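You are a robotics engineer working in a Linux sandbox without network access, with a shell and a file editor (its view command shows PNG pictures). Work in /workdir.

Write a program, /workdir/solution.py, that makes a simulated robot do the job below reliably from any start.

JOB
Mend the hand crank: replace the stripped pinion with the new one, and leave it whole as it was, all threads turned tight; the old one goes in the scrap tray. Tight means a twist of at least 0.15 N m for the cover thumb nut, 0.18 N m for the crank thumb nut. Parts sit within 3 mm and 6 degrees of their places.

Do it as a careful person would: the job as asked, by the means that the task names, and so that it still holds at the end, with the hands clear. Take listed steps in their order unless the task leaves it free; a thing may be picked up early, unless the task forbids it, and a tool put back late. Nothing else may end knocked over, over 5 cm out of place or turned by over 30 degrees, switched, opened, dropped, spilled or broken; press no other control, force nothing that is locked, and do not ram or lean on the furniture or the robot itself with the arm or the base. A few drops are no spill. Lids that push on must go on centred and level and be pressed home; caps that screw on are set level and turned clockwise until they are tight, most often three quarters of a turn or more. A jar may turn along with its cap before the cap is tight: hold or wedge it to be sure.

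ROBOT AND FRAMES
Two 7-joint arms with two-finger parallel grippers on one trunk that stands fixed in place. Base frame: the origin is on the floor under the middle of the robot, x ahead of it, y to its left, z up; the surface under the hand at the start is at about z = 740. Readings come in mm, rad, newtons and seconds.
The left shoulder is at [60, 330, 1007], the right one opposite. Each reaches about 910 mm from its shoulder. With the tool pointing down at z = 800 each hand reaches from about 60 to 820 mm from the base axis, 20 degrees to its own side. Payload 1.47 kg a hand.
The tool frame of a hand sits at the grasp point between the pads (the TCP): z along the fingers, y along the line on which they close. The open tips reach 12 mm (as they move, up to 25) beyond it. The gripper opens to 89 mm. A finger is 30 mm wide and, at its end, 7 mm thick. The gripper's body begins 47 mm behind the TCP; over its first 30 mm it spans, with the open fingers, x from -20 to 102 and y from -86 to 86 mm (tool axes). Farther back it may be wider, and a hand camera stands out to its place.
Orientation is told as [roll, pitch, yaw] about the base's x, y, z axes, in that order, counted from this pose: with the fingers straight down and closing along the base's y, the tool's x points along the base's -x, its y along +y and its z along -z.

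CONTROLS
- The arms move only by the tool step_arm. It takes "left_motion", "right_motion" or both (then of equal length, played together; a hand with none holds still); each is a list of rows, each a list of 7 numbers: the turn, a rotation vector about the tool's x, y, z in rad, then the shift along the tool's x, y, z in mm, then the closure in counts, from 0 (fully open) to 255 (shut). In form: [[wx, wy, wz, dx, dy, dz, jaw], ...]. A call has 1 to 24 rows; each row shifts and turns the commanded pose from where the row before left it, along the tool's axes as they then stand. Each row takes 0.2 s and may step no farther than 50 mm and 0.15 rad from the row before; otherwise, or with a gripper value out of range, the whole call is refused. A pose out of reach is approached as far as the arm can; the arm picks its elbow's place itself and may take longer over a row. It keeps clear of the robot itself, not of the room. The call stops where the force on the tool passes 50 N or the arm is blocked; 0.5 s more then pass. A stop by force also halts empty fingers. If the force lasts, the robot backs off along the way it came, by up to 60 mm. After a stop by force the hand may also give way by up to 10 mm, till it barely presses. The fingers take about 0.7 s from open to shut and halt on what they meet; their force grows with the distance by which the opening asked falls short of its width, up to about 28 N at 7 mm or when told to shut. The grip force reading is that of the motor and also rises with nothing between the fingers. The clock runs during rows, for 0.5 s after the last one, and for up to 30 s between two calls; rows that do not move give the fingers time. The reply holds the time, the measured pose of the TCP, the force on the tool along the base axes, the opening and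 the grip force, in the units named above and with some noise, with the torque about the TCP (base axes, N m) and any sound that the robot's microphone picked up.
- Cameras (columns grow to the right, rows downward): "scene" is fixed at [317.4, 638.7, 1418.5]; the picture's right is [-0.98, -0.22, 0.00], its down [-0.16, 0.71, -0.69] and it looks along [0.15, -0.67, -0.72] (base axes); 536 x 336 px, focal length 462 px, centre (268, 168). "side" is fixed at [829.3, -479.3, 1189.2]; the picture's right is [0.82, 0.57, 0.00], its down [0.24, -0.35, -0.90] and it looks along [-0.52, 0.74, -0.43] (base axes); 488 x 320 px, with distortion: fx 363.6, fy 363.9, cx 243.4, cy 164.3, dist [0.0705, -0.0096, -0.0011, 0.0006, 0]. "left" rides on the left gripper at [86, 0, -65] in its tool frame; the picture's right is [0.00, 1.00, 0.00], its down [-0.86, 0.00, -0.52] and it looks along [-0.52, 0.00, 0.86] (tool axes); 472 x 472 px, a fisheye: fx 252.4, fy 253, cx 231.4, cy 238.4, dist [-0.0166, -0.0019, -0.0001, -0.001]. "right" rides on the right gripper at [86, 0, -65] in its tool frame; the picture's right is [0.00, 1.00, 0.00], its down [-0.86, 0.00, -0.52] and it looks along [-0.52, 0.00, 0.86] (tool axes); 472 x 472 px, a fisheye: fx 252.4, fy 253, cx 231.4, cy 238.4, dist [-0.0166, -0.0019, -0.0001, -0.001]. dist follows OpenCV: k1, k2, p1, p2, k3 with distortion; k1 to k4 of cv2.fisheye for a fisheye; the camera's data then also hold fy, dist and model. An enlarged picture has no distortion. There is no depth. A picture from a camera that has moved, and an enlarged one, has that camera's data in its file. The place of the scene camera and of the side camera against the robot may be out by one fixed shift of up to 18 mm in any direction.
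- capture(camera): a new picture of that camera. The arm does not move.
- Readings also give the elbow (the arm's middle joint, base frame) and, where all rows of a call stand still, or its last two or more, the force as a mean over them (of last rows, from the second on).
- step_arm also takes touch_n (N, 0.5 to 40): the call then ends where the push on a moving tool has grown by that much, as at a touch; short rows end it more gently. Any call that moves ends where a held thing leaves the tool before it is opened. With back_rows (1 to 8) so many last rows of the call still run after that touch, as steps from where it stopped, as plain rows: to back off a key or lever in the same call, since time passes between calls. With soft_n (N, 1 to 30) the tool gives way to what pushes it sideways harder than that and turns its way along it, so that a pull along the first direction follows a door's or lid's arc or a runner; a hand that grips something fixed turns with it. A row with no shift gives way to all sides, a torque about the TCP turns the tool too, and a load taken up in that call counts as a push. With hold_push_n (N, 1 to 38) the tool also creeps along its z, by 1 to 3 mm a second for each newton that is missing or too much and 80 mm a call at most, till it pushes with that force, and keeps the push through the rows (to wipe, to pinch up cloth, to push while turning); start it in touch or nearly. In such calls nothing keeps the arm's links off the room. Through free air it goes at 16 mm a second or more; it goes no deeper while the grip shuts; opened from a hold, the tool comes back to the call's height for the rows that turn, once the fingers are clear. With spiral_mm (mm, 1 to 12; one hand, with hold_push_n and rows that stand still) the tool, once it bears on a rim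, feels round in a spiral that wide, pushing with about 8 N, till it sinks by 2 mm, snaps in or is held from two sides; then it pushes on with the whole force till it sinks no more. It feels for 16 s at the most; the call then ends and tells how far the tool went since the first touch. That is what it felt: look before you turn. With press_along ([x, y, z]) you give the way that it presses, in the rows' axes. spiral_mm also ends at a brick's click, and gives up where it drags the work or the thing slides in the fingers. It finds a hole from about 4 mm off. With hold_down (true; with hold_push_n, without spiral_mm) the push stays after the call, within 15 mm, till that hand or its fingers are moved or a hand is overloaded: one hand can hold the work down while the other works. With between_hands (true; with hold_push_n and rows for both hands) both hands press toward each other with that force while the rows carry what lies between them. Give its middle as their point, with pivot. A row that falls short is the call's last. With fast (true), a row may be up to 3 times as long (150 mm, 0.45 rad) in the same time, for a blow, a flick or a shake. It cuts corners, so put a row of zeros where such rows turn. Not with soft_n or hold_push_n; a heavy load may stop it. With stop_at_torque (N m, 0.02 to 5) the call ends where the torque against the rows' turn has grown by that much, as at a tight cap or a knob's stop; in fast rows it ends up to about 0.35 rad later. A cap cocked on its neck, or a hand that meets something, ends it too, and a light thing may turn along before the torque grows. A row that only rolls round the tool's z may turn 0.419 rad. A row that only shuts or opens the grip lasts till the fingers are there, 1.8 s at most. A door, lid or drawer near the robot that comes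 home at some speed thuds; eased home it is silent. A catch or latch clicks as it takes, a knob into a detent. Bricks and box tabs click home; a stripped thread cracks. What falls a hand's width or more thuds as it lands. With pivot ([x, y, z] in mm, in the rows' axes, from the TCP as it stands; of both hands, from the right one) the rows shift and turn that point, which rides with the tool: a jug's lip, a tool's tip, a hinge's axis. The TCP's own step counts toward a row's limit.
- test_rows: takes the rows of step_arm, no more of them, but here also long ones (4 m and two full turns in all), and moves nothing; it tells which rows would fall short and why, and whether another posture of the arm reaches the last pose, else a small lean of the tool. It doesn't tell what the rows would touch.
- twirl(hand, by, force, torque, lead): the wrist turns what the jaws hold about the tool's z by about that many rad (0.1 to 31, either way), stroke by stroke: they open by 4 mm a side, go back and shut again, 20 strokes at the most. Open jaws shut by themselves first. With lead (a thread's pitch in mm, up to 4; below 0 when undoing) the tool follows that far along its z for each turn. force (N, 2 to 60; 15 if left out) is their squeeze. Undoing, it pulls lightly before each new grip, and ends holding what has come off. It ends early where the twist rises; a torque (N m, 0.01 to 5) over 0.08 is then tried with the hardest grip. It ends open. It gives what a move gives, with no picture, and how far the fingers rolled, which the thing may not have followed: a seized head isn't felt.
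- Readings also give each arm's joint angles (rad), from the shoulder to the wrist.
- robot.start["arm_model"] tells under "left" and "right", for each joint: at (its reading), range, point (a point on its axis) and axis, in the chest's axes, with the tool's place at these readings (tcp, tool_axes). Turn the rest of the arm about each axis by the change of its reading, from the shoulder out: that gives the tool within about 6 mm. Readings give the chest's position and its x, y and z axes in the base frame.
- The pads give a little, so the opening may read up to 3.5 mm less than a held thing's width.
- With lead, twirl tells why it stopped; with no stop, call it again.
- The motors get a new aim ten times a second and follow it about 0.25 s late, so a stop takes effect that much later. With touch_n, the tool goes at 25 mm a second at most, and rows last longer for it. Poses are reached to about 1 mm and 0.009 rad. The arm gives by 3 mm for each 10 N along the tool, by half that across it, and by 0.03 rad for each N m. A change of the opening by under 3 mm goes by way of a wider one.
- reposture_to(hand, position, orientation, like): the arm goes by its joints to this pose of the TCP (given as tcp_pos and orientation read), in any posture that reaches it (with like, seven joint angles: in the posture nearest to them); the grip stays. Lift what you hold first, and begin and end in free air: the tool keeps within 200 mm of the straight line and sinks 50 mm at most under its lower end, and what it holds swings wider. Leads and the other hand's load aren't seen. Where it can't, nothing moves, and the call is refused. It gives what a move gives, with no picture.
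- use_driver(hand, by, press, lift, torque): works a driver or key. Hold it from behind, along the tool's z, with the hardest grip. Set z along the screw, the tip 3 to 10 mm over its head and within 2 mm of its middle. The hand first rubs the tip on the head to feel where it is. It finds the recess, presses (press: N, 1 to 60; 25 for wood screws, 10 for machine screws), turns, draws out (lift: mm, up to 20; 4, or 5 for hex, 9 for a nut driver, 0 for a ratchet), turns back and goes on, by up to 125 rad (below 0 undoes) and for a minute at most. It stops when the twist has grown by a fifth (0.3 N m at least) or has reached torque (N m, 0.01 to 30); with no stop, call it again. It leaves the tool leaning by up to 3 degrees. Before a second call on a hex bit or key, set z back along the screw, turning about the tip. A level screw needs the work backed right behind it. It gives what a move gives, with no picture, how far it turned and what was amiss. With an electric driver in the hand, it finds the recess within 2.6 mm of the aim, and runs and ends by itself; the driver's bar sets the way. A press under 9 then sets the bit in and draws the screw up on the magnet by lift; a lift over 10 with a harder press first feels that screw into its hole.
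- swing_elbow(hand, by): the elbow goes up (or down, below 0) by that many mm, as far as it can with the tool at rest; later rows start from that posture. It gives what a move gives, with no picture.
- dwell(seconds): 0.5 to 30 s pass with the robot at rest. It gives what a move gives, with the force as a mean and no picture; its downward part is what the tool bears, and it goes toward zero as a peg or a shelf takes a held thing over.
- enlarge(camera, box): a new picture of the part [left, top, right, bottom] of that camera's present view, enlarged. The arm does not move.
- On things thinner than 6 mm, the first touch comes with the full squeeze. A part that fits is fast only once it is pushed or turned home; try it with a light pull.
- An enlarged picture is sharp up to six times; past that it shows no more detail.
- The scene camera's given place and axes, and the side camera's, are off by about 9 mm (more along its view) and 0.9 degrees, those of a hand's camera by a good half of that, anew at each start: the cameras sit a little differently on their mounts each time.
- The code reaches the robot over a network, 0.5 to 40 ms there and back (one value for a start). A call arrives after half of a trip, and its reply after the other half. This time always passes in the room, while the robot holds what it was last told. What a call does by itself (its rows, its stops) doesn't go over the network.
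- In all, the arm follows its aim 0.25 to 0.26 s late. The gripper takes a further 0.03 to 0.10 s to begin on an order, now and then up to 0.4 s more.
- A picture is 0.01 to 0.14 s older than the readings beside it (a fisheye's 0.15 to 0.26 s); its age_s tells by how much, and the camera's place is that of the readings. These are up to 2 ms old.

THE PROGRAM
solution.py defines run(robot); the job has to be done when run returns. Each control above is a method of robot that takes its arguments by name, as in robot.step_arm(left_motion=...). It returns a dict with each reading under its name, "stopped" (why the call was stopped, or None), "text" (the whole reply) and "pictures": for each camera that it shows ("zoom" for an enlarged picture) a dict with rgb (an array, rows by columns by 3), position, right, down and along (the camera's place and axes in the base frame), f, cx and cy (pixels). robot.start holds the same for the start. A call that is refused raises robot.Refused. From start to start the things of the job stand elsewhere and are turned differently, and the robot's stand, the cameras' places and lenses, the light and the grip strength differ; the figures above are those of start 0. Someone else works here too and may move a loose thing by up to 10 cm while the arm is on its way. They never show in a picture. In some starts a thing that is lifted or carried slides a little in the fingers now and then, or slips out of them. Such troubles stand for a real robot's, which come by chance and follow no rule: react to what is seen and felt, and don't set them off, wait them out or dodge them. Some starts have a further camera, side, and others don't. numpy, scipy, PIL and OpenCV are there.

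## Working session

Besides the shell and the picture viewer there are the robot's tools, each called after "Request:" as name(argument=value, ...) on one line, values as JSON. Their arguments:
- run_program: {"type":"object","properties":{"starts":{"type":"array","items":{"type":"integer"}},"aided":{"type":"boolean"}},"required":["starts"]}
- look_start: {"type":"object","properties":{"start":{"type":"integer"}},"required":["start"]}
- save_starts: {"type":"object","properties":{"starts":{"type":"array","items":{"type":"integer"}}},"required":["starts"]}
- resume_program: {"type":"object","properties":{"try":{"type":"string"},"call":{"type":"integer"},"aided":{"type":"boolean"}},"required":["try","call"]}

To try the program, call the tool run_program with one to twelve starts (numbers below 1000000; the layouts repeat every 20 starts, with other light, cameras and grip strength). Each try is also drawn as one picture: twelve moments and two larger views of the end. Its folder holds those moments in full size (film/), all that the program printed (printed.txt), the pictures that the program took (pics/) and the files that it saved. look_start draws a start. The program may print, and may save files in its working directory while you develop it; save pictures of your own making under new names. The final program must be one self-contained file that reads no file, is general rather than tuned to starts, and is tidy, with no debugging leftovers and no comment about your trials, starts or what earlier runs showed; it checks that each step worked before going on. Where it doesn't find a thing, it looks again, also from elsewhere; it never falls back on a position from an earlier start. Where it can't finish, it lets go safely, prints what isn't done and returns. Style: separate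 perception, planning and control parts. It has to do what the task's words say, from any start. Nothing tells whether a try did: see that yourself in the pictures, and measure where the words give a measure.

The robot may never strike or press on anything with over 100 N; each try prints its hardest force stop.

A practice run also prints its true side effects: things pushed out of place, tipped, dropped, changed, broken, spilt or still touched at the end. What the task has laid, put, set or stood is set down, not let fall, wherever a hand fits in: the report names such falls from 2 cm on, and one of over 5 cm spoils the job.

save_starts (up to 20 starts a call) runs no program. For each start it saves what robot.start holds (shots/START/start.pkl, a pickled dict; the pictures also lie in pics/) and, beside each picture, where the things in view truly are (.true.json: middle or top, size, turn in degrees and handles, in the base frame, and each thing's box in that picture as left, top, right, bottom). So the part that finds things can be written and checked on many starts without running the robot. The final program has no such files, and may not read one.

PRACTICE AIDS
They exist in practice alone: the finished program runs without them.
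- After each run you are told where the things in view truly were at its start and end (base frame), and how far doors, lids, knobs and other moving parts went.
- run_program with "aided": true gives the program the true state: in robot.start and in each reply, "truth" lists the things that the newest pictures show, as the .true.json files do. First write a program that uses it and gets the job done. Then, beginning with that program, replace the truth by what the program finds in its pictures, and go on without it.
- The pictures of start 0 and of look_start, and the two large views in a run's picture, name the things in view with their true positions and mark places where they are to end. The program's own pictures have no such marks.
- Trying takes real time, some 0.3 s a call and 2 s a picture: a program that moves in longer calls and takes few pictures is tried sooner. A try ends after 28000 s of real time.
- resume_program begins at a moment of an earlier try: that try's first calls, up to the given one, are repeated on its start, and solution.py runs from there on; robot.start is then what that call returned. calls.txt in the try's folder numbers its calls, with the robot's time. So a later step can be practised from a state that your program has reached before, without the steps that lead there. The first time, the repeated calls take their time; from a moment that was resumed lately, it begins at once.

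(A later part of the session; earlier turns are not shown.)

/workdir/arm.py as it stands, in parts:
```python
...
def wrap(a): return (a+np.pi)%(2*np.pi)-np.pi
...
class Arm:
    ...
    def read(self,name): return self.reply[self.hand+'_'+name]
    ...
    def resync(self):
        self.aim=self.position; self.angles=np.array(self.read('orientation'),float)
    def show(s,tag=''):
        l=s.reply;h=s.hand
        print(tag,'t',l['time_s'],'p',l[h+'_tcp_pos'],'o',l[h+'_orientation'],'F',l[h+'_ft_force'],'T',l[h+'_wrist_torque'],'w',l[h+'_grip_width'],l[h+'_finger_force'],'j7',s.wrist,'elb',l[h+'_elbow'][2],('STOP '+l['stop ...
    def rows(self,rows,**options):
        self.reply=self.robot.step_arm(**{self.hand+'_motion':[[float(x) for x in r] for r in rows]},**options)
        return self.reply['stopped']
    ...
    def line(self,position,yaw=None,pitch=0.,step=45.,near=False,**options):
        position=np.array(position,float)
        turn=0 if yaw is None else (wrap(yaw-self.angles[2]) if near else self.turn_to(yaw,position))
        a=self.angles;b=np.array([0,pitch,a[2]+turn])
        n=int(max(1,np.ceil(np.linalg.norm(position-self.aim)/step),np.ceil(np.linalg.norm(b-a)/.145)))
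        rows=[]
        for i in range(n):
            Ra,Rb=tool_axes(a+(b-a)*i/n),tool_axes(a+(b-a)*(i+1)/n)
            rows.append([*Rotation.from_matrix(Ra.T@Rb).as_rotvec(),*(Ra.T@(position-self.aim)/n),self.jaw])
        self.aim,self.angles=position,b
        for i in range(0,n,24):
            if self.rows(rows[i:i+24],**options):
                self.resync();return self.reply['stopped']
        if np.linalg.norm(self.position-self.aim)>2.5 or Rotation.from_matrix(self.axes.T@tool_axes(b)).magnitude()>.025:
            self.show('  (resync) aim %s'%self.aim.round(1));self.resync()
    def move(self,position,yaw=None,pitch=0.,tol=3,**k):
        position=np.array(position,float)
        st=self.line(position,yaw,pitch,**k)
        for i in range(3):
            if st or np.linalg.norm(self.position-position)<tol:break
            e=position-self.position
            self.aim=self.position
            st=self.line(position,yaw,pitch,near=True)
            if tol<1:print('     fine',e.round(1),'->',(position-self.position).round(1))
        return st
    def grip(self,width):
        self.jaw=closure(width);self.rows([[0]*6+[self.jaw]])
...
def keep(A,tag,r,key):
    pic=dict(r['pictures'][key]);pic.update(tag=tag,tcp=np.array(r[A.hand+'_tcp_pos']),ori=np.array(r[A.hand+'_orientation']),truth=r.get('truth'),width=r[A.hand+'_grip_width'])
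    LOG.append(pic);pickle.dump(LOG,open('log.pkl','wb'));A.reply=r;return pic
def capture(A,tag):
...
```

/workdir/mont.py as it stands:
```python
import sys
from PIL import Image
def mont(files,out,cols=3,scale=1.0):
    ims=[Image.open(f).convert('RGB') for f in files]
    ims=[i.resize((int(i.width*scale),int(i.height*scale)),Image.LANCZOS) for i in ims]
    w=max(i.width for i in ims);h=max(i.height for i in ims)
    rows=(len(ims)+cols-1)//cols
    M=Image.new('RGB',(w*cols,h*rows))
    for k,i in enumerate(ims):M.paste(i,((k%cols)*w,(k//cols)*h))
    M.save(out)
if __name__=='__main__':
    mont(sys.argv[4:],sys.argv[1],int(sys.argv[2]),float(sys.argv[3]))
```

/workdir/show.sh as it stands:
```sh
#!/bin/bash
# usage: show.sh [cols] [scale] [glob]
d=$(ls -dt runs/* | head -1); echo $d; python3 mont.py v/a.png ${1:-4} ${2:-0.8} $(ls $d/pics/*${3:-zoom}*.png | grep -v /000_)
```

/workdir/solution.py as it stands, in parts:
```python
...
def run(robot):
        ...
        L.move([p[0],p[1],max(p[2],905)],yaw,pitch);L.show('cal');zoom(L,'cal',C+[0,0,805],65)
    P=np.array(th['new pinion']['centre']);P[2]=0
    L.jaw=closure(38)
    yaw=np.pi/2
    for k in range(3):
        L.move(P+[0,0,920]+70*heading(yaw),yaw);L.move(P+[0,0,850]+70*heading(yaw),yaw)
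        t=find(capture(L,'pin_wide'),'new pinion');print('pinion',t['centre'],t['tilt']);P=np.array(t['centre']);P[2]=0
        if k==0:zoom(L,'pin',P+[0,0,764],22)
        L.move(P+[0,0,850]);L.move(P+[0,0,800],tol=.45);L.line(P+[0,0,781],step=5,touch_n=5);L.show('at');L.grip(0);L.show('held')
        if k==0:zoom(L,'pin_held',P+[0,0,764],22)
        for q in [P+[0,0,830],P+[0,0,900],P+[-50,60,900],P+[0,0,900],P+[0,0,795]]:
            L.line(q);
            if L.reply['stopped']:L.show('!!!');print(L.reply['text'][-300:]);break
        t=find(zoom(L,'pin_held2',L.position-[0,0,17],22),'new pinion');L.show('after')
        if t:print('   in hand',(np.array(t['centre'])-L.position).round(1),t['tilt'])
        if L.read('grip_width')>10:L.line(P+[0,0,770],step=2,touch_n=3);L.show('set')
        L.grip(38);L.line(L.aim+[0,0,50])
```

Request:
run_program(starts=[1,2,3,4,5,6], aided=true)

```text
start 1: the program crashed; ended at 8 s after 3 calls; force stops 0; side effects: none; picture: runs/010_start1/film.png
truly, at the start (base frame, mm): hand crank body middle [344.0, 102.0, 796.0], turned -74.0 degrees; new pinion middle [527.0, 5.0, 760.0], turned -40.0 degrees; gear cover middle [348.0, 91.0, 793.0], turned -74.0 degrees; crank arm middle [337.0, 127.0, 843.0], turned -74.0 degrees; cover thumb nut middle [317.0, 47.0, 806.0], turned -74.0 degrees; cover thumb nut middle [396.0, 70.0, 806.0], turned -74.0 degrees; crank thumb nut middle [344.0, 103.0, 835.0], turned -74.0 degrees; scrap top [370.0, -106.0, 756.0], turned -86.0 degrees; scrap tray middle [370.0, -106.0, 763.0], turned -86.0 degrees; hand crank board middle [425.0, 90.0, 755.0], turned -90.0 degrees; hand crank leaflet middle [727.0, 93.0, 873.0], turned -98.0 degrees; blue shorts middle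 [596.0, -445.0, 771.0]
truly, at the end (base frame, mm): hand crank body middle [344.0, 102.0, 796.0], turned -74.0 degrees; new pinion middle [527.0, 5.0, 760.0], turned -40.0 degrees; gear cover middle [348.0, 91.0, 793.0], turned -74.0 degrees; crank arm middle [337.0, 127.0, 843.0], turned -74.0 degrees; cover thumb nut middle [317.0, 47.0, 806.0], turned -74.0 degrees; cover thumb nut middle [396.0, 70.0, 806.0], turned -74.0 degrees; crank thumb nut middle [344.0, 103.0, 835.0], turned -74.0 degrees; scrap top [370.0, -106.0, 756.0], turned -86.0 degrees; folded blue shorts middle [370.0, -622.0, 763.0], turned -90.0 degrees; hand crank board middle [425.0, 90.0, 755.0], turned -90.0 degrees; folded blue shorts middle [356.0, -630.0, 747.0], turned -91.0 degrees; hand crank leaflet middle [727.0, 93.0, 873.0], turned -98.0 degrees; blue shorts middle [596.0, -445.0, 771.0]; grey mending basket middle [610.0, -444.0, 770.0], turned -90.0 degrees; scrap tray middle [370.0, -106.0, 763.0], turned -86.0 degrees
R t 3.6 p [311.7, -543.0, 1060.2] o [0.0, 0.004, -1.227] F [0.9, 0.5, -0.6] T [-0.04, -0.04, 0.02] w 88.8 0.0 j7 -2.356 elb 1279.2 
 t 8.5 p [415.3, 260.2, 1008.1] o [0.001, -0.003, -3.138] F [-0.5, -0.4, -0.3] T [0.02, 0.0, 0.0] w 88.7 0.1 j7 0.344 elb 1292.7 
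Traceback (most recent call last):
  File "solution.py", line 98, in run
    L.move([m[0]-10,m[1]+dy,1010],np.pi);L.show();pic=capture(L,'survey')
                                                      ~~~~~~~^^^^^^^^^^^^
  File "solution.py", line 78, in capture
    pic=keep(A,tag,A.robot.capture(camera=A.hand),A.hand);A.lens=pic;return pic
  File "solution.py", line 75, in keep
    pic=dict(r['pictures'][key]);pic.update(tag=tag,tcp=np.array(r[A.hand+'_tcp_pos']),ori=np.array(r[A.hand+'_orientation']),truth=r.get('truth'),width=r[A.hand+'_grip_width'])
                                                                 ~^^^^^^^^^^^^^^^^^^^
KeyError: 'left_tcp_pos'

start 2: the program crashed; ended at 8 s after 3 calls; force stops 0; side effects: none; picture: runs/010_start2/film.png
truly, at the start (base frame, mm): hand crank body middle [497.0, 214.0, 796.0], turned -114.0 degrees; new pinion middle [385.0, 64.0, 760.0], turned 17.0 degrees; gear cover middle [492.0, 204.0, 793.0], turned -114.0 degrees; crank arm middle [508.0, 238.0, 843.0], turned -114.0 degrees; cover thumb nut middle [441.0, 190.0, 806.0], turned -114.0 degrees; cover thumb nut middle [516.0, 156.0, 806.0], turned -114.0 degrees; crank thumb nut middle [498.0, 215.0, 835.0], turned -114.0 degrees; scrap top [482.0, -96.0, 756.0], turned 99.0 degrees; scrap tray middle [482.0, -96.0, 763.0], turned 99.0 degrees; hand crank board middle [425.0, 90.0, 755.0], turned -90.0 degrees; hand crank leaflet middle [734.0, 101.0, 873.0], turned -92.0 degrees; red t-shirt middle [615.0, 626.0, 776.0]
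truly, at the end (base frame, mm): hand crank body middle [497.0, 214.0, 796.0], turned -114.0 degrees; new pinion middle [385.0, 64.0, 760.0], turned 17.0 degrees; gear cover middle [492.0, 204.0, 793.0], turned -114.0 degrees; crank arm middle [508.0, 238.0, 843.0], turned -114.0 degrees; cover thumb nut middle [441.0, 190.0, 806.0], turned -114.0 degrees; cover thumb nut middle [516.0, 156.0, 806.0], turned -114.0 degrees; crank thumb nut middle [498.0, 215.0, 835.0], turned -114.0 degrees; scrap top [482.0, -96.0, 756.0], turned 99.0 degrees; folded blue shorts middle [370.0, -622.0, 763.0], turned -90.0 degrees; hand crank board middle [425.0, 90.0, 755.0], turned -90.0 degrees; folded blue shorts middle [356.0, -630.0, 747.0], turned -91.0 degrees; hand crank leaflet middle [734.0, 101.0, 873.0], turned -92.0 degrees; blue shorts middle [596.0, -445.0, 771.0]; grey mending basket middle [610.0, -444.0, 770.0], turned -90.0 degrees; scrap tray middle [482.0, -96.0, 763.0], turned 99.0 degrees
  (resync) aim [ 312.4 -542.6 1060. ] t 3.5 p [314.7, -542.3, 1061.4] o [0.002, -0.002, -1.376] F [0.8, -0.6, 1.3] T [-0.02, 0.01, 0.01] w 88.6 0.1 j7 -2.145 elb 1273.4 
R t 3.5 p [314.7, -542.3, 1061.4] o [0.002, -0.002, -1.376] F [0.8, -0.6, 1.3] T [-0.02, 0.01, 0.01] w 88.6 0.1 j7 -2.145 elb 1273.4 
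 t 8.4 p [414.1, 260.4, 1010.1] o [-0.003, -0.002, -3.136] F [0.0, 0.4, 0.1] T [0.03, -0.01, 0.01] w 88.8 0.1 j7 0.305 elb 1297.8 
Traceback (most recent call last):
  File "solution.py", line 98, in run
    L.move([m[0]-10,m[1]+dy,1010],np.pi);L.show();pic=capture(L,'survey')
                                                      ~~~~~~~^^^^^^^^^^^^
  File "solution.py", line 78, in capture
    pic=keep(A,tag,A.robot.capture(camera=A.hand),A.hand);A.lens=pic;return pic
  File "solution.py", line 75, in keep
    pic=dict(r['pictures'][key]);pic.update(tag=tag,tcp=np.array(r[A.hand+'_tcp_pos']),ori=np.array(r[A.hand+'_orientation']),truth=r.get('truth'),width=r[A.hand+'_grip_width'])
                                                                 ~^^^^^^^^^^^^^^^^^^^
KeyError: 'left_tcp_pos'

start 3: the program crashed; ended at 10 s after 4 calls; force stops 0; side effects: none; picture: runs/010_start3/film.png
truly, at the start (base frame, mm): hand crank body middle [490.0, 309.0, 796.0], turned -115.0 degrees; new pinion middle [419.0, 3.0, 760.0], turned -56.0 degrees; gear cover middle [485.0, 299.0, 793.0], turned -115.0 degrees; crank arm middle [501.0, 333.0, 843.0], turned -115.0 degrees; cover thumb nut middle [434.0, 286.0, 806.0], turned -115.0 degrees; cover thumb nut middle [508.0, 251.0, 806.0], turned -115.0 degrees; crank thumb nut middle [490.0, 310.0, 835.0], turned -115.0 degrees; scrap top [314.0, -38.0, 756.0], turned -165.0 degrees; scrap tray middle [314.0, -38.0, 763.0], turned -165.0 degrees; hand crank board middle [425.0, 190.0, 755.0], turned -90.0 degrees; hand crank leaflet middle [721.0, 218.0, 873.0], turned -87.0 degrees
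truly, at the end (base frame, mm): hand crank body middle [490.0, 309.0, 796.0], turned -115.0 degrees; new pinion middle [419.0, 3.0, 760.0], turned -56.0 degrees; gear cover middle [485.0, 299.0, 793.0], turned -115.0 degrees; crank arm middle [501.0, 333.0, 843.0], turned -115.0 degrees; cover thumb nut middle [434.0, 286.0, 806.0], turned -115.0 degrees; cover thumb nut middle [508.0, 251.0, 806.0], turned -115.0 degrees; crank thumb nut middle [490.0, 310.0, 835.0], turned -115.0 degrees; scrap top [314.0, -38.0, 756.0], turned -165.0 degrees; folded blue shorts middle [370.0, -522.0, 763.0], turned -90.0 degrees; hand crank board middle [425.0, 190.0, 755.0], turned -90.0 degrees; folded blue shorts middle [356.0, -530.0, 747.0], turned -91.0 degrees; hand crank leaflet middle [721.0, 218.0, 873.0], turned -87.0 degrees
  (resync) aim [ 312.4 -542.6 1060. ] t 3.9 p [313.0, -539.8, 1058.3] o [-0.002, 0.002, -1.386] F [0.8, -0.7, 0.7] T [-0.02, 0.02, 0.03] w 88.8 0.0 j7 -2.183 elb 1277.0 
R t 5.4 p [312.5, -544.5, 1060.4] o [-0.002, 0.002, -1.387] F [0.8, 0.5, 1.3] T [0.02, -0.01, -0.02] w 88.8 0.0 j7 -2.196 elb 1276.4 
 t 10.3 p [414.9, 359.5, 1010.2] o [-0.003, -0.003, 3.14] F [-0.2, 0.2, 1.3] T [-0.03, 0.04, -0.01] w 88.8 0.1 j7 -0.176 elb 1292.4 
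Traceback (most recent call last):
  File "solution.py", line 98, in run
    L.move([m[0]-10,m[1]+dy,1010],np.pi);L.show();pic=capture(L,'survey')
                                                      ~~~~~~~^^^^^^^^^^^^
  File "solution.py", line 78, in capture
    pic=keep(A,tag,A.robot.capture(camera=A.hand),A.hand);A.lens=pic;return pic
  File "solution.py", line 75, in keep
    pic=dict(r['pictures'][key]);pic.update(tag=tag,tcp=np.array(r[A.hand+'_tcp_pos']),ori=np.array(r[A.hand+'_orientation']),truth=r.get('truth'),width=r[A.hand+'_grip_width'])
                                                                 ~^^^^^^^^^^^^^^^^^^^
KeyError: 'left_tcp_pos'

start 4: the program crashed; ended at 7 s after 3 calls; force stops 0; side effects: none; picture: runs/010_start4/film.png
truly, at the start (base frame, mm): hand crank body middle [642.0, 98.0, 796.0], turned -76.0 degrees; new pinion middle [657.0, -46.0, 760.0], turned 118.0 degrees; gear cover middle [645.0, 87.0, 793.0], turned -76.0 degrees; crank arm middle [636.0, 123.0, 843.0], turned -76.0 degrees; cover thumb nut middle [613.0, 44.0, 806.0], turned -76.0 degrees; cover thumb nut middle [693.0, 64.0, 806.0], turned -76.0 degrees; crank thumb nut middle [642.0, 99.0, 835.0], turned -76.0 degrees; scrap top [469.0, -93.0, 756.0], turned 180.0 degrees; scrap tray middle [469.0, -93.0, 763.0], turned 180.0 degrees; hand crank board middle [575.0, 140.0, 755.0], turned -90.0 degrees; hand crank leaflet middle [859.0, 126.0, 873.0], turned -94.0 degrees
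truly, at the end (base frame, mm): hand crank body middle [642.0, 98.0, 796.0], turned -76.0 degrees; new pinion middle [657.0, -46.0, 760.0], turned 118.0 degrees; gear cover middle [645.0, 87.0, 793.0], turned -76.0 degrees; crank arm middle [636.0, 123.0, 843.0], turned -76.0 degrees; cover thumb nut middle [613.0, 44.0, 806.0], turned -76.0 degrees; cover thumb nut middle [693.0, 64.0, 806.0], turned -76.0 degrees; crank thumb nut middle [642.0, 99.0, 835.0], turned -76.0 degrees; scrap top [469.0, -93.0, 756.0], turned 180.0 degrees; hand crank board middle [575.0, 140.0, 755.0], turned -90.0 degrees; folded blue shorts middle [520.0, -572.0, 763.0], turned -90.0 degrees; folded blue shorts middle [506.0, -580.0, 747.0], turned -91.0 degrees; hand crank leaflet middle [859.0, 126.0, 873.0], turned -94.0 degrees
R t 2.4 p [311.5, -543.3, 1059.8] o [0.005, 0.004, -1.106] F [-0.4, -0.3, 0.3] T [-0.02, 0.02, 0.0] w 89.0 0.0 j7 -2.056 elb 1205.9 
 t 7.3 p [565.5, 309.1, 1009.9] o [0.0, 0.002, -3.135] F [-0.4, -0.2, 0.2] T [-0.02, -0.01, 0.02] w 88.7 0.0 j7 0.262 elb 1285.6 
Traceback (most recent call last):
  File "solution.py", line 98, in run
    L.move([m[0]-10,m[1]+dy,1010],np.pi);L.show();pic=capture(L,'survey')
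                                                      ~~~~~~~^^^^^^^^^^^^
  File "solution.py", line 78, in capture
    pic=keep(A,tag,A.robot.capture(camera=A.hand),A.hand);A.lens=pic;return pic
  File "solution.py", line 75, in keep
    pic=dict(r['pictures'][key]);pic.update(tag=tag,tcp=np.array(r[A.hand+'_tcp_pos']),ori=np.array(r[A.hand+'_orientation']),truth=r.get('truth'),width=r[A.hand+'_grip_width'])
                                                                 ~^^^^^^^^^^^^^^^^^^^
KeyError: 'left_tcp_pos'

start 5: the program crashed; ended at 9 s after 3 calls; force stops 0; side effects: none; picture: runs/010_start5/film.png
truly, at the start (base frame, mm): hand crank body middle [540.0, 149.0, 796.0], turned -122.0 degrees; new pinion middle [421.0, -69.0, 760.0], turned 14.0 degrees; gear cover middle [534.0, 139.0, 793.0], turned -122.0 degrees; crank arm middle [554.0, 171.0, 843.0], turned -122.0 degrees; cover thumb nut middle [482.0, 132.0, 806.0], turned -122.0 degrees; cover thumb nut middle [551.0, 89.0, 806.0], turned -122.0 degrees; crank thumb nut middle [541.0, 149.0, 835.0], turned -122.0 degrees; scrap top [365.0, 70.0, 756.0], turned 148.0 degrees; scrap tray middle [365.0, 70.0, 763.0], turned 148.0 degrees; hand crank board middle [475.0, 140.0, 755.0], turned -90.0 degrees; hand crank leaflet middle [767.0, 193.0, 873.0], turned -93.0 degrees; blue shorts middle [646.0, -395.0, 771.0]; grey mending basket middle [660.0, -394.0, 770.0], turned -90.0 degrees
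truly, at the end (base frame, mm): hand crank body middle [540.0, 149.0, 796.0], turned -122.0 degrees; new pinion middle [421.0, -69.0, 760.0], turned 14.0 degrees; gear cover middle [534.0, 139.0, 793.0], turned -122.0 degrees; crank arm middle [554.0, 171.0, 843.0], turned -122.0 degrees; cover thumb nut middle [482.0, 132.0, 806.0], turned -122.0 degrees; cover thumb nut middle [551.0, 89.0, 806.0], turned -122.0 degrees; crank thumb nut middle [541.0, 149.0, 835.0], turned -122.0 degrees; scrap top [365.0, 70.0, 756.0], turned 148.0 degrees; hand crank board middle [475.0, 140.0, 755.0], turned -90.0 degrees; folded blue shorts middle [420.0, -572.0, 763.0], turned -90.0 degrees; folded blue shorts middle [406.0, -580.0, 747.0], turned -91.0 degrees; scrap tray middle [365.0, 70.0, 763.0], turned 148.0 degrees; hand crank leaflet middle [767.0, 193.0, 873.0], turned -93.0 degrees
R t 3.7 p [313.6, -543.1, 1061.3] o [0.002, 0.002, -1.171] F [-0.5, -1.0, -0.2] T [0.03, 0.02, -0.04] w 88.9 0.0 j7 -2.59 elb 1288.0 
 t 8.6 p [467.0, 310.1, 1010.9] o [0.0, -0.002, -3.14] F [1.2, -0.1, -0.1] T [0.05, 0.04, 0.0] w 88.8 0.1 j7 0.141 elb 1301.8 
Traceback (most recent call last):
  File "solution.py", line 98, in run
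    L.move([m[0]-10,m[1]+dy,1010],np.pi);L.show();pic=capture(L,'survey')
                                                      ~~~~~~~^^^^^^^^^^^^
  File "solution.py", line 78, in capture
    pic=keep(A,tag,A.robot.capture(camera=A.hand),A.hand);A.lens=pic;return pic
  File "solution.py", line 75, in keep
    pic=dict(r['pictures'][key]);pic.update(tag=tag,tcp=np.array(r[A.hand+'_tcp_pos']),ori=np.array(r[A.hand+'_orientation']),truth=r.get('truth'),width=r[A.hand+'_grip_width'])
                                                                 ~^^^^^^^^^^^^^^^^^^^
KeyError: 'left_tcp_pos'

start 6: the program crashed; ended at 8 s after 3 calls; force stops 0; side effects: none; picture: runs/010_start6/film.png
truly, at the start (base frame, mm): hand crank body middle [531.0, 192.0, 796.0], turned -122.0 degrees; new pinion middle [367.0, -40.0, 760.0], turned 161.0 degrees; gear cover middle [525.0, 182.0, 793.0], turned -122.0 degrees; crank arm middle [544.0, 214.0, 843.0], turned -122.0 degrees; cover thumb nut middle [472.0, 176.0, 806.0], turned -122.0 degrees; cover thumb nut middle [541.0, 132.0, 806.0], turned -122.0 degrees; crank thumb nut middle [531.0, 193.0, 835.0], turned -122.0 degrees; scrap top [497.0, -83.0, 756.0], turned 138.0 degrees; scrap tray middle [497.0, -83.0, 763.0], turned 138.0 degrees; hand crank board middle [475.0, 140.0, 755.0], turned -90.0 degrees
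truly, at the end (base frame, mm): hand crank body middle [531.0, 192.0, 796.0], turned -122.0 degrees; new pinion middle [367.0, -40.0, 760.0], turned 161.0 degrees; gear cover middle [525.0, 182.0, 793.0], turned -122.0 degrees; crank arm middle [544.0, 214.0, 843.0], turned -122.0 degrees; cover thumb nut middle [472.0, 176.0, 806.0], turned -122.0 degrees; cover thumb nut middle [541.0, 132.0, 806.0], turned -122.0 degrees; crank thumb nut middle [531.0, 193.0, 835.0], turned -122.0 degrees; scrap top [497.0, -83.0, 756.0], turned 138.0 degrees; hand crank board middle [475.0, 140.0, 755.0], turned -90.0 degrees; folded blue shorts middle [420.0, -572.0, 763.0], turned -90.0 degrees; folded blue shorts middle [406.0, -580.0, 747.0], turned -91.0 degrees; hand crank leaflet middle [781.0, 135.0, 873.0], turned -94.0 degrees
R t 3.0 p [312.5, -544.0, 1058.6] o [0.0, 0.003, -1.419] F [0.6, 0.5, -0.2] T [-0.05, -0.01, -0.03] w 88.7 0.1 j7 -2.117 elb 1272.4 
 t 7.9 p [464.7, 310.0, 1009.0] o [-0.002, -0.002, -3.14] F [0.3, -0.4, -0.4] T [-0.01, -0.02, 0.02] w 89.0 0.2 j7 0.098 elb 1302.5 
Traceback (most recent call last):
  File "solution.py", line 98, in run
    L.move([m[0]-10,m[1]+dy,1010],np.pi);L.show();pic=capture(L,'survey')
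                                                      ~~~~~~~^^^^^^^^^^^^
  File "solution.py", line 78, in capture
    pic=keep(A,tag,A.robot.capture(camera=A.hand),A.hand);A.lens=pic;return pic
  File "solution.py", line 75, in keep
    pic=dict(r['pictures'][key]);pic.update(tag=tag,tcp=np.array(r[A.hand+'_tcp_pos']),ori=np.array(r[A.hand+'_orientation']),truth=r.get('truth'),width=r[A.hand+'_grip_width'])
                                                                 ~^^^^^^^^^^^^^^^^^^^
KeyError: 'left_tcp_pos'
```

```bash
cd /workdir; ls runs
```

```text
002_start0
003_start0
004_start0
005_start0
006_start0
007_start0
008_start0
009_start0
010_start1
010_start2
010_start3
010_start4
010_start5
010_start6
```

```bash
cd /workdir; python3 - <<'E'
s=open('arm.py').read()
s=s.replace("tcp=np.array(r[A.hand+'_tcp_pos']),ori=np.array(r[A.hand+'_orientation']),truth=r.get('truth'),width=r[A.hand+'_grip_width'])","tcp=A.position,ori=np.array(A.read('orientation')),truth=r.get('truth'),width=A.read('grip_width'))").replace("A.reply=r;return pic","return pic")
s+='''
def print(*a):
    with open('log.txt','a') as f:f.write(' '.join(str(x) for x in a)+'\\n')
'''
open('arm.py','w').write(s)
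E
cat arm.py prog.py > solution.py
```

```text
(no output)
```

Request:
run_program(starts=[1], aided=true)

```text
start 1: the program ran to its end; ended at 79 s after 74 calls; force stops 0; side effects: none; picture: runs/011_start1/film.png
truly, at the start (base frame, mm): hand crank body middle [344.0, 102.0, 796.0], turned -74.0 degrees; new pinion middle [527.0, 5.0, 760.0], turned -40.0 degrees; gear cover middle [348.0, 91.0, 793.0], turned -74.0 degrees; crank arm middle [337.0, 127.0, 843.0], turned -74.0 degrees; cover thumb nut middle [317.0, 47.0, 806.0], turned -74.0 degrees; cover thumb nut middle [396.0, 70.0, 806.0], turned -74.0 degrees; crank thumb nut middle [344.0, 103.0, 835.0], turned -74.0 degrees; scrap top [370.0, -106.0, 756.0], turned -86.0 degrees; scrap tray middle [370.0, -106.0, 763.0], turned -86.0 degrees; hand crank board middle [425.0, 90.0, 755.0], turned -90.0 degrees; hand crank leaflet middle [727.0, 93.0, 873.0], turned -98.0 degrees; blue shorts middle [596.0, -445.0, 771.0]
truly, at the end (base frame, mm): hand crank body middle [344.0, 102.0, 796.0], turned -74.0 degrees; large gear middle [344.0, 103.0, 795.0], turned -74.0 degrees; new pinion middle [528.0, 4.0, 760.0], turned -40.0 degrees; gear cover middle [348.0, 91.0, 793.0], turned -74.0 degrees; crank arm middle [337.0, 127.0, 843.0], turned -74.0 degrees; cover thumb nut middle [317.0, 47.0, 806.0], turned -74.0 degrees; cover thumb nut middle [396.0, 70.0, 806.0], turned -74.0 degrees; crank thumb nut middle [344.0, 103.0, 835.0], turned -74.0 degrees; scrap top [370.0, -106.0, 756.0], turned -86.0 degrees; hand crank board middle [425.0, 90.0, 755.0], turned -90.0 degrees; scrap tray middle [370.0, -106.0, 763.0], turned -86.0 degrees; hand crank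 leaflet middle [727.0, 93.0, 873.0], turned -98.0 degrees; folded blue shorts middle [370.0, -622.0, 763.0], turned -90.0 degrees; folded blue shorts middle [356.0, -630.0, 747.0], turned -91.0 degrees; blue shorts middle [596.0, -445.0, 771.0]; grey mending basket middle [610.0, -444.0, 770.0], turned -90.0 degrees
```

```bash
cd /workdir; ./show.sh 5 0.8 .; d=$(ls -dt runs/* | head -1); cut -c1-170 $d/log.txt | head -40
```

```text
runs/011_start1
R t 2.8 p [310.8, -544.2, 1060.1] o [0.002, -0.002, -1.229] F [1.0, 0.5, -0.5] T [-0.04, -0.03, 0.02] w 88.8 0.0 j7 -2.356 elb 1279.2 
 t 7.7 p [415.5, 260.2, 1008.6] o [0.0, -0.002, -3.139] F [-0.3, -0.4, -0.4] T [0.02, 0.02, 0.0] w 88.7 0.1 j7 0.333 elb 1293.7 
 t 9.8 p [413.3, -79.1, 1008.5] o [-0.003, -0.002, 3.141] F [0.2, 1.2, 0.8] T [-0.03, 0.0, 0.02] w 88.7 0.2 j7 0.853 elb 1285.3 
cal t 13.0 p [369.0, 15.5, 919.4] o [0.002, -0.001, -1.288] F [-0.5, 0.9, 0.6] T [0.01, -0.02, -0.04] w 88.7 0.2 j7 2.651 elb 1300.1 
cal t 16.0 p [301.2, 75.1, 904.2] o [-0.002, 0.45, -2.866] F [0.2, 0.5, -0.1] T [0.01, 0.0, 0.0] w 88.7 0.0 j7 1.726 elb 1296.9 
cal t 18.2 p [322.2, 103.2, 922.9] o [0.004, -0.298, 2.63] F [0.6, 0.8, -1.0] T [0.01, -0.02, 0.0] w 88.7 0.0 j7 0.223 elb 1302.0 
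cal t 20.7 p [366.4, 141.9, 909.4] o [0.0, 0.0, 1.248] F [0.3, -0.4, 0.6] T [-0.02, 0.0, -0.02] w 88.7 0.0 j7 -1.011 elb 1288.3 
cal t 22.3 p [325.5, 171.4, 910.2] o [0.002, 0.002, 1.85] F [-0.3, 0.7, -0.8] T [-0.01, 0.01, 0.0] w 88.7 0.1 j7 -0.407 elb 1270.7 
  (resync) aim [527.  75. 920.] t 23.8 p [529.9, 75.7, 920.5] o [0.003, 0.0, 1.573] F [0.7, 0.3, -0.1] T [0.02, 0.01, 0.0] w 37.1 0.1 j7 -1.299 elb 1266.2 
pinion [527.0, 5.0, 760.0] 0
  (resync) aim [527.   5. 800.] t 27.5 p [525.8, 2.9, 798.6] o [-0.006, 0.0, 1.571] F [-0.4, 0.3, -0.1] T [-0.03, 0.01, 0.01] w 37.1 0.0 j7 -1.307 elb 1210.1 
     fine [1.2 2.1 1.4] -> [ 0.1  0.  -1.2]
     fine [ 0.1  0.  -1.2] -> [ 0.2  0.1 -0.3]
at t 30.2 p [526.7, 6.4, 779.5] o [0.003, -0.003, 1.571] F [-0.3, -0.3, 0.5] T [0.0, 0.02, 0.03] w 37.1 0.0 j7 -1.325 elb 1206.1 
held t 31.4 p [526.5, 6.1, 779.5] o [0.003, -0.003, 1.571] F [-0.9, -0.3, -1.1] T [0.02, -0.03, 0.02] w 23.6 27.9 j7 -1.323 elb 1206.1 
  (resync) aim [527.   5. 900.] t 36.0 p [526.4, 8.1, 896.6] o [0.003, 0.002, 1.569] F [0.3, -0.4, 0.0] T [-0.02, 0.02, -0.01] w 23.6 27.7 j7 -1.237 elb 1244.7 
  (resync) aim [527.   5. 795.] t 37.2 p [525.5, 6.5, 798.2] o [0.0, 0.0, 1.569] F [0.9, -0.5, -0.2] T [0.04, 0.0, -0.03] w 23.6 28.0 j7 -1.312 elb 1214.2 
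after t 37.2 p [525.5, 6.5, 798.2] o [0.0, 0.0, 1.569] F [0.9, -0.5, -0.2] T [0.04, 0.0, -0.03] w 23.6 28.0 j7 -1.312 elb 1214.2 
   in hand [ -0.5  -0.5 -19.2] 0
set t 40.2 p [528.0, 3.2, 779.5] o [0.0, 0.0, 1.569] F [-0.9, 0.6, -0.3] T [-0.01, -0.01, 0.02] w 23.6 28.2 j7 -1.319 elb 1201.5 STOP stopped in row 12 (left hand): the f
pinion [528.0, 3.0, 760.0] 0
     fine [ 1.1  0.9 -0.3] -> [-0.7 -0.1  0.3]
     fine [-0.7 -0.1  0.3] -> [-0.3  0.9  0.1]
     fine [-0.3  0.9  0.1] -> [ 0.3 -0.7  0.4]
at t 50.3 p [528.1, 3.6, 780.0] o [0.0, 0.0, 1.569] F [-0.3, -0.7, 0.2] T [0.02, 0.0, -0.03] w 37.6 0.1 j7 -1.314 elb 1202.3 
held t 51.4 p [528.0, 3.7, 779.9] o [0.0, 0.0, 1.569] F [0.0, -0.3, 0.6] T [-0.01, -0.02, -0.03] w 23.6 27.8 j7 -1.314 elb 1205.1 
  (resync) aim [528.   3. 795.] t 56.5 p [528.6, 0.6, 795.8] o [0.0, 0.0, 1.569] F [-0.3, 0.6, -0.4] T [0.03, 0.0, 0.02] w 23.6 27.7 j7 -1.299 elb 1208.1 
after t 56.5 p [528.6, 0.6, 795.8] o [0.0, 0.0, 1.569] F [-0.3, 0.6, -0.4] T [0.03, 0.0, 0.02] w 23.6 27.7 j7 -1.299 elb 1208.1 
   in hand [  0.4  -0.6 -19.8] 0
set t 59.0 p [528.3, 5.1, 779.9] o [0.0, 0.0, 1.569] F [-0.4, -0.3, 0.4] T [-0.03, -0.03, 0.02] w 23.6 28.0 j7 -1.314 elb 1209.0 STOP stopped in row 10 (left hand): the f
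pinion [528.0, 4.0, 760.0] 0
     fine [-0.4  0.3  0.6] -> [ 0.7 -0.5 -1.6]
     fine [ 0.7 -0.5 -1.6] -> [-0.2  0.   1. ]
     fine [-0.2  0.   1. ] -> [-0.4 -0.2 -0.4]
at t 68.8 p [527.9, 4.0, 781.3] o [0.0, 0.0, 1.569] F [-0.2, 0.8, 0.3] T [-0.01, 0.0, 0.04] w 37.9 0.2 j7 -1.302 elb 1208.2 
held t 69.7 p [527.8, 4.0, 781.2] o [0.0, 0.0, 1.569] F [-1.0, 0.7, -0.2] T [0.02, -0.02, -0.01] w 23.7 28.0 j7 -1.302 elb 1208.2 
after t 74.9 p [527.1, 3.9, 793.5] o [0.0, 0.0, 1.569] F [-0.5, 0.1, -1.2] T [0.01, -0.04, 0.05] w 23.7 27.7 j7 -1.293 elb 1214.3 
   in hand [ -0.1   0.1 -20.5] 0
set t 77.5 p [527.7, 3.4, 780.9] o [0.0, 0.0, 1.569] F [0.2, 0.1, 0.7] T [0.03, 0.0, 0.03] w 23.7 27.7 j7 -1.299 elb 1206.8 STOP stopped in row 10 (left hand): the force ls: cannot access 'runs/011_start1/pics/*.*.png': No such file or directory
Traceback (most recent call last):
  File "/workdir/mont.py", line 12, in <module>
    mont(sys.argv[4:],sys.argv[1],int(sys.argv[2]),float(sys.argv[3]))
    ~~~~^^^^^^^^^^^^^^^^^^^^^^^^^^^^^^^^^^^^^^^^^^^^^^^^^^^^^^^^^^^^^^
  File "/workdir/mont.py", line 6, in mont
    w=max(i.width for i in ims);h=max(i.height for i in ims)
ValueError: max() iterable argument is empty
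```

```bash
cd /workdir; cp prog.py collect1.py; cat > prog.py <<'E'
def run(robot):
    L=Arm(robot,'left')
    L.move([400,350,900],np.pi/2)
    def test(tag,rows,back,n=6,**k):
        print(tag)
        for i in range(n):
            L.rows(rows,**k);a=L.position;oa=L.read('orientation')
            L.rows(back,**k);print('  ',a,oa,L.position,L.read('orientation'),L.reply['time_s'])
    z=lambda d,n=1:[[0,0,0,0,0,d/n,0]]*n
    still=[[0]*7]
    test('z40 1row',z(40),z(-40))
    test('z40 +still',z(40)+still*3,z(-40)+still*3)
    test('z10 touch',z(10,4),z(-10,4),touch_n=5)
    test('z40 10row',z(40,10),z(-40,10),4)
    test('still',still,still,3)
    test('x.5',[[0,0,0,.5,0,0,0]],[[0,0,0,.5,0,0,0]],5)
    test('rot',[[.02,0,0,0,0,0,0]],[[-.02,0,0,0,0,0,0]],3)
E
cat arm.py prog.py > solution.py
```

```text
(no output)
```

Request:
run_program(starts=[1], aided=true)

```text
start 1: the program ran to its end; ended at 79 s after 67 calls; force stops 0; side effects: none; picture: runs/012_start1/film.png
truly, at the start (base frame, mm): hand crank body middle [344.0, 102.0, 796.0], turned -74.0 degrees; new pinion middle [527.0, 5.0, 760.0], turned -40.0 degrees; gear cover middle [348.0, 91.0, 793.0], turned -74.0 degrees; crank arm middle [337.0, 127.0, 843.0], turned -74.0 degrees; cover thumb nut middle [317.0, 47.0, 806.0], turned -74.0 degrees; cover thumb nut middle [396.0, 70.0, 806.0], turned -74.0 degrees; crank thumb nut middle [344.0, 103.0, 835.0], turned -74.0 degrees; scrap top [370.0, -106.0, 756.0], turned -86.0 degrees; scrap tray middle [370.0, -106.0, 763.0], turned -86.0 degrees; hand crank board middle [425.0, 90.0, 755.0], turned -90.0 degrees; hand crank leaflet middle [727.0, 93.0, 873.0], turned -98.0 degrees; blue shorts middle [596.0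, -445.0, 771.0]
truly, at the end (base frame, mm): hand crank body middle [344.0, 102.0, 796.0], turned -74.0 degrees; new pinion middle [527.0, 5.0, 760.0], turned -40.0 degrees; gear cover middle [348.0, 91.0, 793.0], turned -74.0 degrees; crank arm middle [337.0, 127.0, 843.0], turned -74.0 degrees; cover thumb nut middle [317.0, 47.0, 806.0], turned -74.0 degrees; cover thumb nut middle [396.0, 70.0, 806.0], turned -74.0 degrees; crank thumb nut middle [344.0, 103.0, 835.0], turned -74.0 degrees; scrap top [370.0, -106.0, 756.0], turned -86.0 degrees; scrap tray middle [370.0, -106.0, 763.0], turned -86.0 degrees; hand crank board middle [425.0, 90.0, 755.0], turned -90.0 degrees; red t-shirt middle [615.0, 626.0, 776.0]; cream mending basket middle [610.0, 624.0, 770.0], turned -90.0 degrees; hand crank leaflet middle [727.0, 93.0, 873.0], turned -98.0 degrees; blue shorts middle [596.0, -445.0, 771.0]
```

```bash
cd /workdir; d=$(ls -dt runs/* | head -1); cut -c1-170 $d/log.txt
```

```text
z40 1row
   [400.5 350.  859.6] [0.0, -0.004, 1.571] [400.5 350.  899.2] [-0.005, -0.003, 1.571] 4.2
   [399.3 351.3 859.7] [0.0, -0.004, 1.569] [399.5 352.3 900.4] [-0.005, -0.004, 1.569] 5.6
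   [400.6 352.1 859.6] [-0.002, -0.003, 1.569] [399.5 351.5 898.9] [-0.003, -0.003, 1.571] 7.4
   [398.3 351.2 858.3] [0.0, -0.003, 1.569] [399.1 349.6 899.8] [-0.003, -0.003, 1.569] 8.9
   [400.  350.7 861.1] [0.0, -0.003, 1.569] [400.  348.9 900.7] [-0.005, -0.003, 1.571] 10.4
   [400.  348.  860.8] [0.0, -0.003, 1.569] [400.3 347.1 899.2] [-0.005, -0.003, 1.569] 11.8
z40 +still
   [400.4 348.  862.9] [-0.002, -0.004, 1.569] [400.6 348.1 901.4] [-0.002, -0.004, 1.569] 14.4
   [400.6 348.9 861. ] [-0.002, -0.004, 1.569] [401.7 349.2 899.6] [-0.002, -0.004, 1.569] 17.1
   [400.3 349.7 859.8] [-0.002, -0.004, 1.569] [399.5 349.5 898.5] [-0.003, -0.004, 1.569] 19.7
   [399.  349.3 858. ] [-0.002, -0.004, 1.569] [399.9 350.8 897.5] [-0.003, -0.004, 1.569] 22.4
   [399.6 350.9 858.7] [-0.002, -0.004, 1.569] [398.9 351.4 897.4] [-0.003, -0.004, 1.569] 25.0
   [399.  350.7 858.2] [-0.002, -0.004, 1.569] [400.1 349.9 897.9] [-0.002, -0.004, 1.569] 27.6
z10 touch
   [400.3 349.4 889.4] [-0.002, -0.004, 1.569] [400.  349.1 901.1] [-0.003, -0.004, 1.569] 30.2
   [399.6 350.1 890.1] [-0.002, -0.004, 1.569] [399.3 349.7 899.9] [-0.003, -0.004, 1.569] 32.9
   [399.8 349.9 890. ] [-0.002, -0.004, 1.571] [399.6 349.5 899.8] [-0.003, -0.004, 1.569] 35.5
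   [400.8 349.7 890.2] [-0.002, -0.004, 1.569] [400.3 349.5 900.2] [-0.003, -0.004, 1.571] 38.1
   [400.6 349.6 889.6] [-0.002, -0.004, 1.569] [400.2 349.6 899.8] [-0.002, -0.004, 1.569] 40.8
   [400.  349.9 890.3] [-0.002, -0.004, 1.569] [399.6 349.8 899.9] [-0.002, -0.004, 1.569] 43.4
z40 10row
   [400.5 350.  860.2] [-0.002, -0.004, 1.569] [400.2 350.  900.3] [-0.003, -0.004, 1.569] 48.4
   [399.7 349.6 860.2] [-0.002, -0.004, 1.569] [399.7 348.7 901. ] [-0.003, -0.004, 1.569] 53.5
   [399.2 349.7 860.4] [-0.002, -0.004, 1.569] [399.8 350.1 900.5] [-0.003, -0.004, 1.571] 58.5
   [399.8 349.4 859.5] [-0.002, -0.004, 1.569] [399.5 349.7 899.8] [-0.003, -0.004, 1.569] 63.5
still
   [399.5 349.7 899.6] [-0.002, -0.004, 1.569] [399.5 349.7 899.6] [-0.002, -0.004, 1.569] 65.0
   [399.5 349.7 899.6] [-0.002, -0.004, 1.569] [399.5 349.7 899.6] [-0.002, -0.004, 1.569] 66.4
   [399.5 349.7 899.6] [-0.002, -0.004, 1.569] [399.5 349.7 899.6] [-0.002, -0.004, 1.569] 67.8
x.5
   [399.5 349.7 899.6] [-0.002, -0.004, 1.569] [399.9 348.3 900.7] [-0.002, -0.004, 1.569] 69.3
   [400.1 348.5 899.3] [-0.002, -0.004, 1.569] [399.6 347.6 899.5] [-0.002, -0.004, 1.569] 70.7
   [400.6 347.  899.5] [-0.002, -0.004, 1.569] [400.5 347.1 899.5] [-0.002, -0.004, 1.569] 72.1
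   [400.  346.3 899.5] [-0.002, -0.004, 1.569] [400.1 346.3 899.5] [-0.002, -0.004, 1.569] 73.6
   [399.7 345.3 899.3] [-0.002, -0.004, 1.569] [399.7 345.3 899.3] [-0.002, -0.004, 1.569] 75.0
rot
   [400.  344.1 899.4] [-0.019, 0.004, 1.569] [400.2 344.2 899.3] [-0.002, -0.004, 1.569] 76.4
   [400.  344.1 899.3] [-0.019, 0.003, 1.569] [400.2 344.1 899.3] [-0.002, -0.003, 1.569] 77.9
   [400.3 344.7 899.4] [-0.02, 0.003, 1.569] [400.5 344.4 899.5] [-0.002, -0.004, 1.569] 79.3
```

```bash
cd /workdir; python3 - <<'E'
s=open('arm.py').read()
s=s.replace("self.angles=np.array(self.read('orientation'),float)\n","self.angles=np.array(self.read('orientation'),float); self.doubt=1.5; self.lean_doubt=1.0\n",1)
a=s.index("        self.aim,self.angles=position,b");b=s.index("    def grip(")
s=s[:a]+'''        start=self.aim;self.aim,self.angles=position,b
        for i in range(0,n,24):
            if self.rows(rows[i:i+24],**options):
                way=position-start
                if np.linalg.norm(b-a)<.02 and 'changed by as much' in self.reply['stopped']:
                    self.aim=start+way*((self.position-start)@way)/(way@way)
                else:self.resync()
                return self.reply['stopped']
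        miss=self.position-self.aim;lean=wrap(np.array(self.read('orientation'))-b)
        if np.linalg.norm(miss)>7 or np.abs(lean).max()>.03:
            self.show('  (resync) aim %s'%self.aim.round(1));print(self.reply['text'][-200:]);self.resync();return 'short'
        noise=.2 if 'touch_n' in options else 2.
        self.doubt+=.02;gain=self.doubt/(self.doubt+noise);self.doubt*=1-gain;self.aim=self.aim+gain*miss
        self.lean_doubt+=.01;gain=self.lean_doubt/(self.lean_doubt+1);self.lean_doubt*=1-gain;self.angles=b+gain*lean
    def move(self,position,yaw=None,pitch=0.,**k):
        st=self.line(position,yaw,pitch,**k)
        if st=='short':st=self.line(position,yaw,pitch,**k)
        return st
'''+s[b:]
open('arm.py','w').write(s)
s=open('collect1.py').read()
s=s.replace("L.move(P+[0,0,800],tol=.45);","L.move(P+[0,0,810]);L.line(P+[0,0,795],step=5,touch_n=5);L.show('hover %s'%P);")
s=s.replace("range(3)","range(2)")
open('prog.py','w').write(s)
E
cat arm.py prog.py > solution.py
```

```text
(no output)
```

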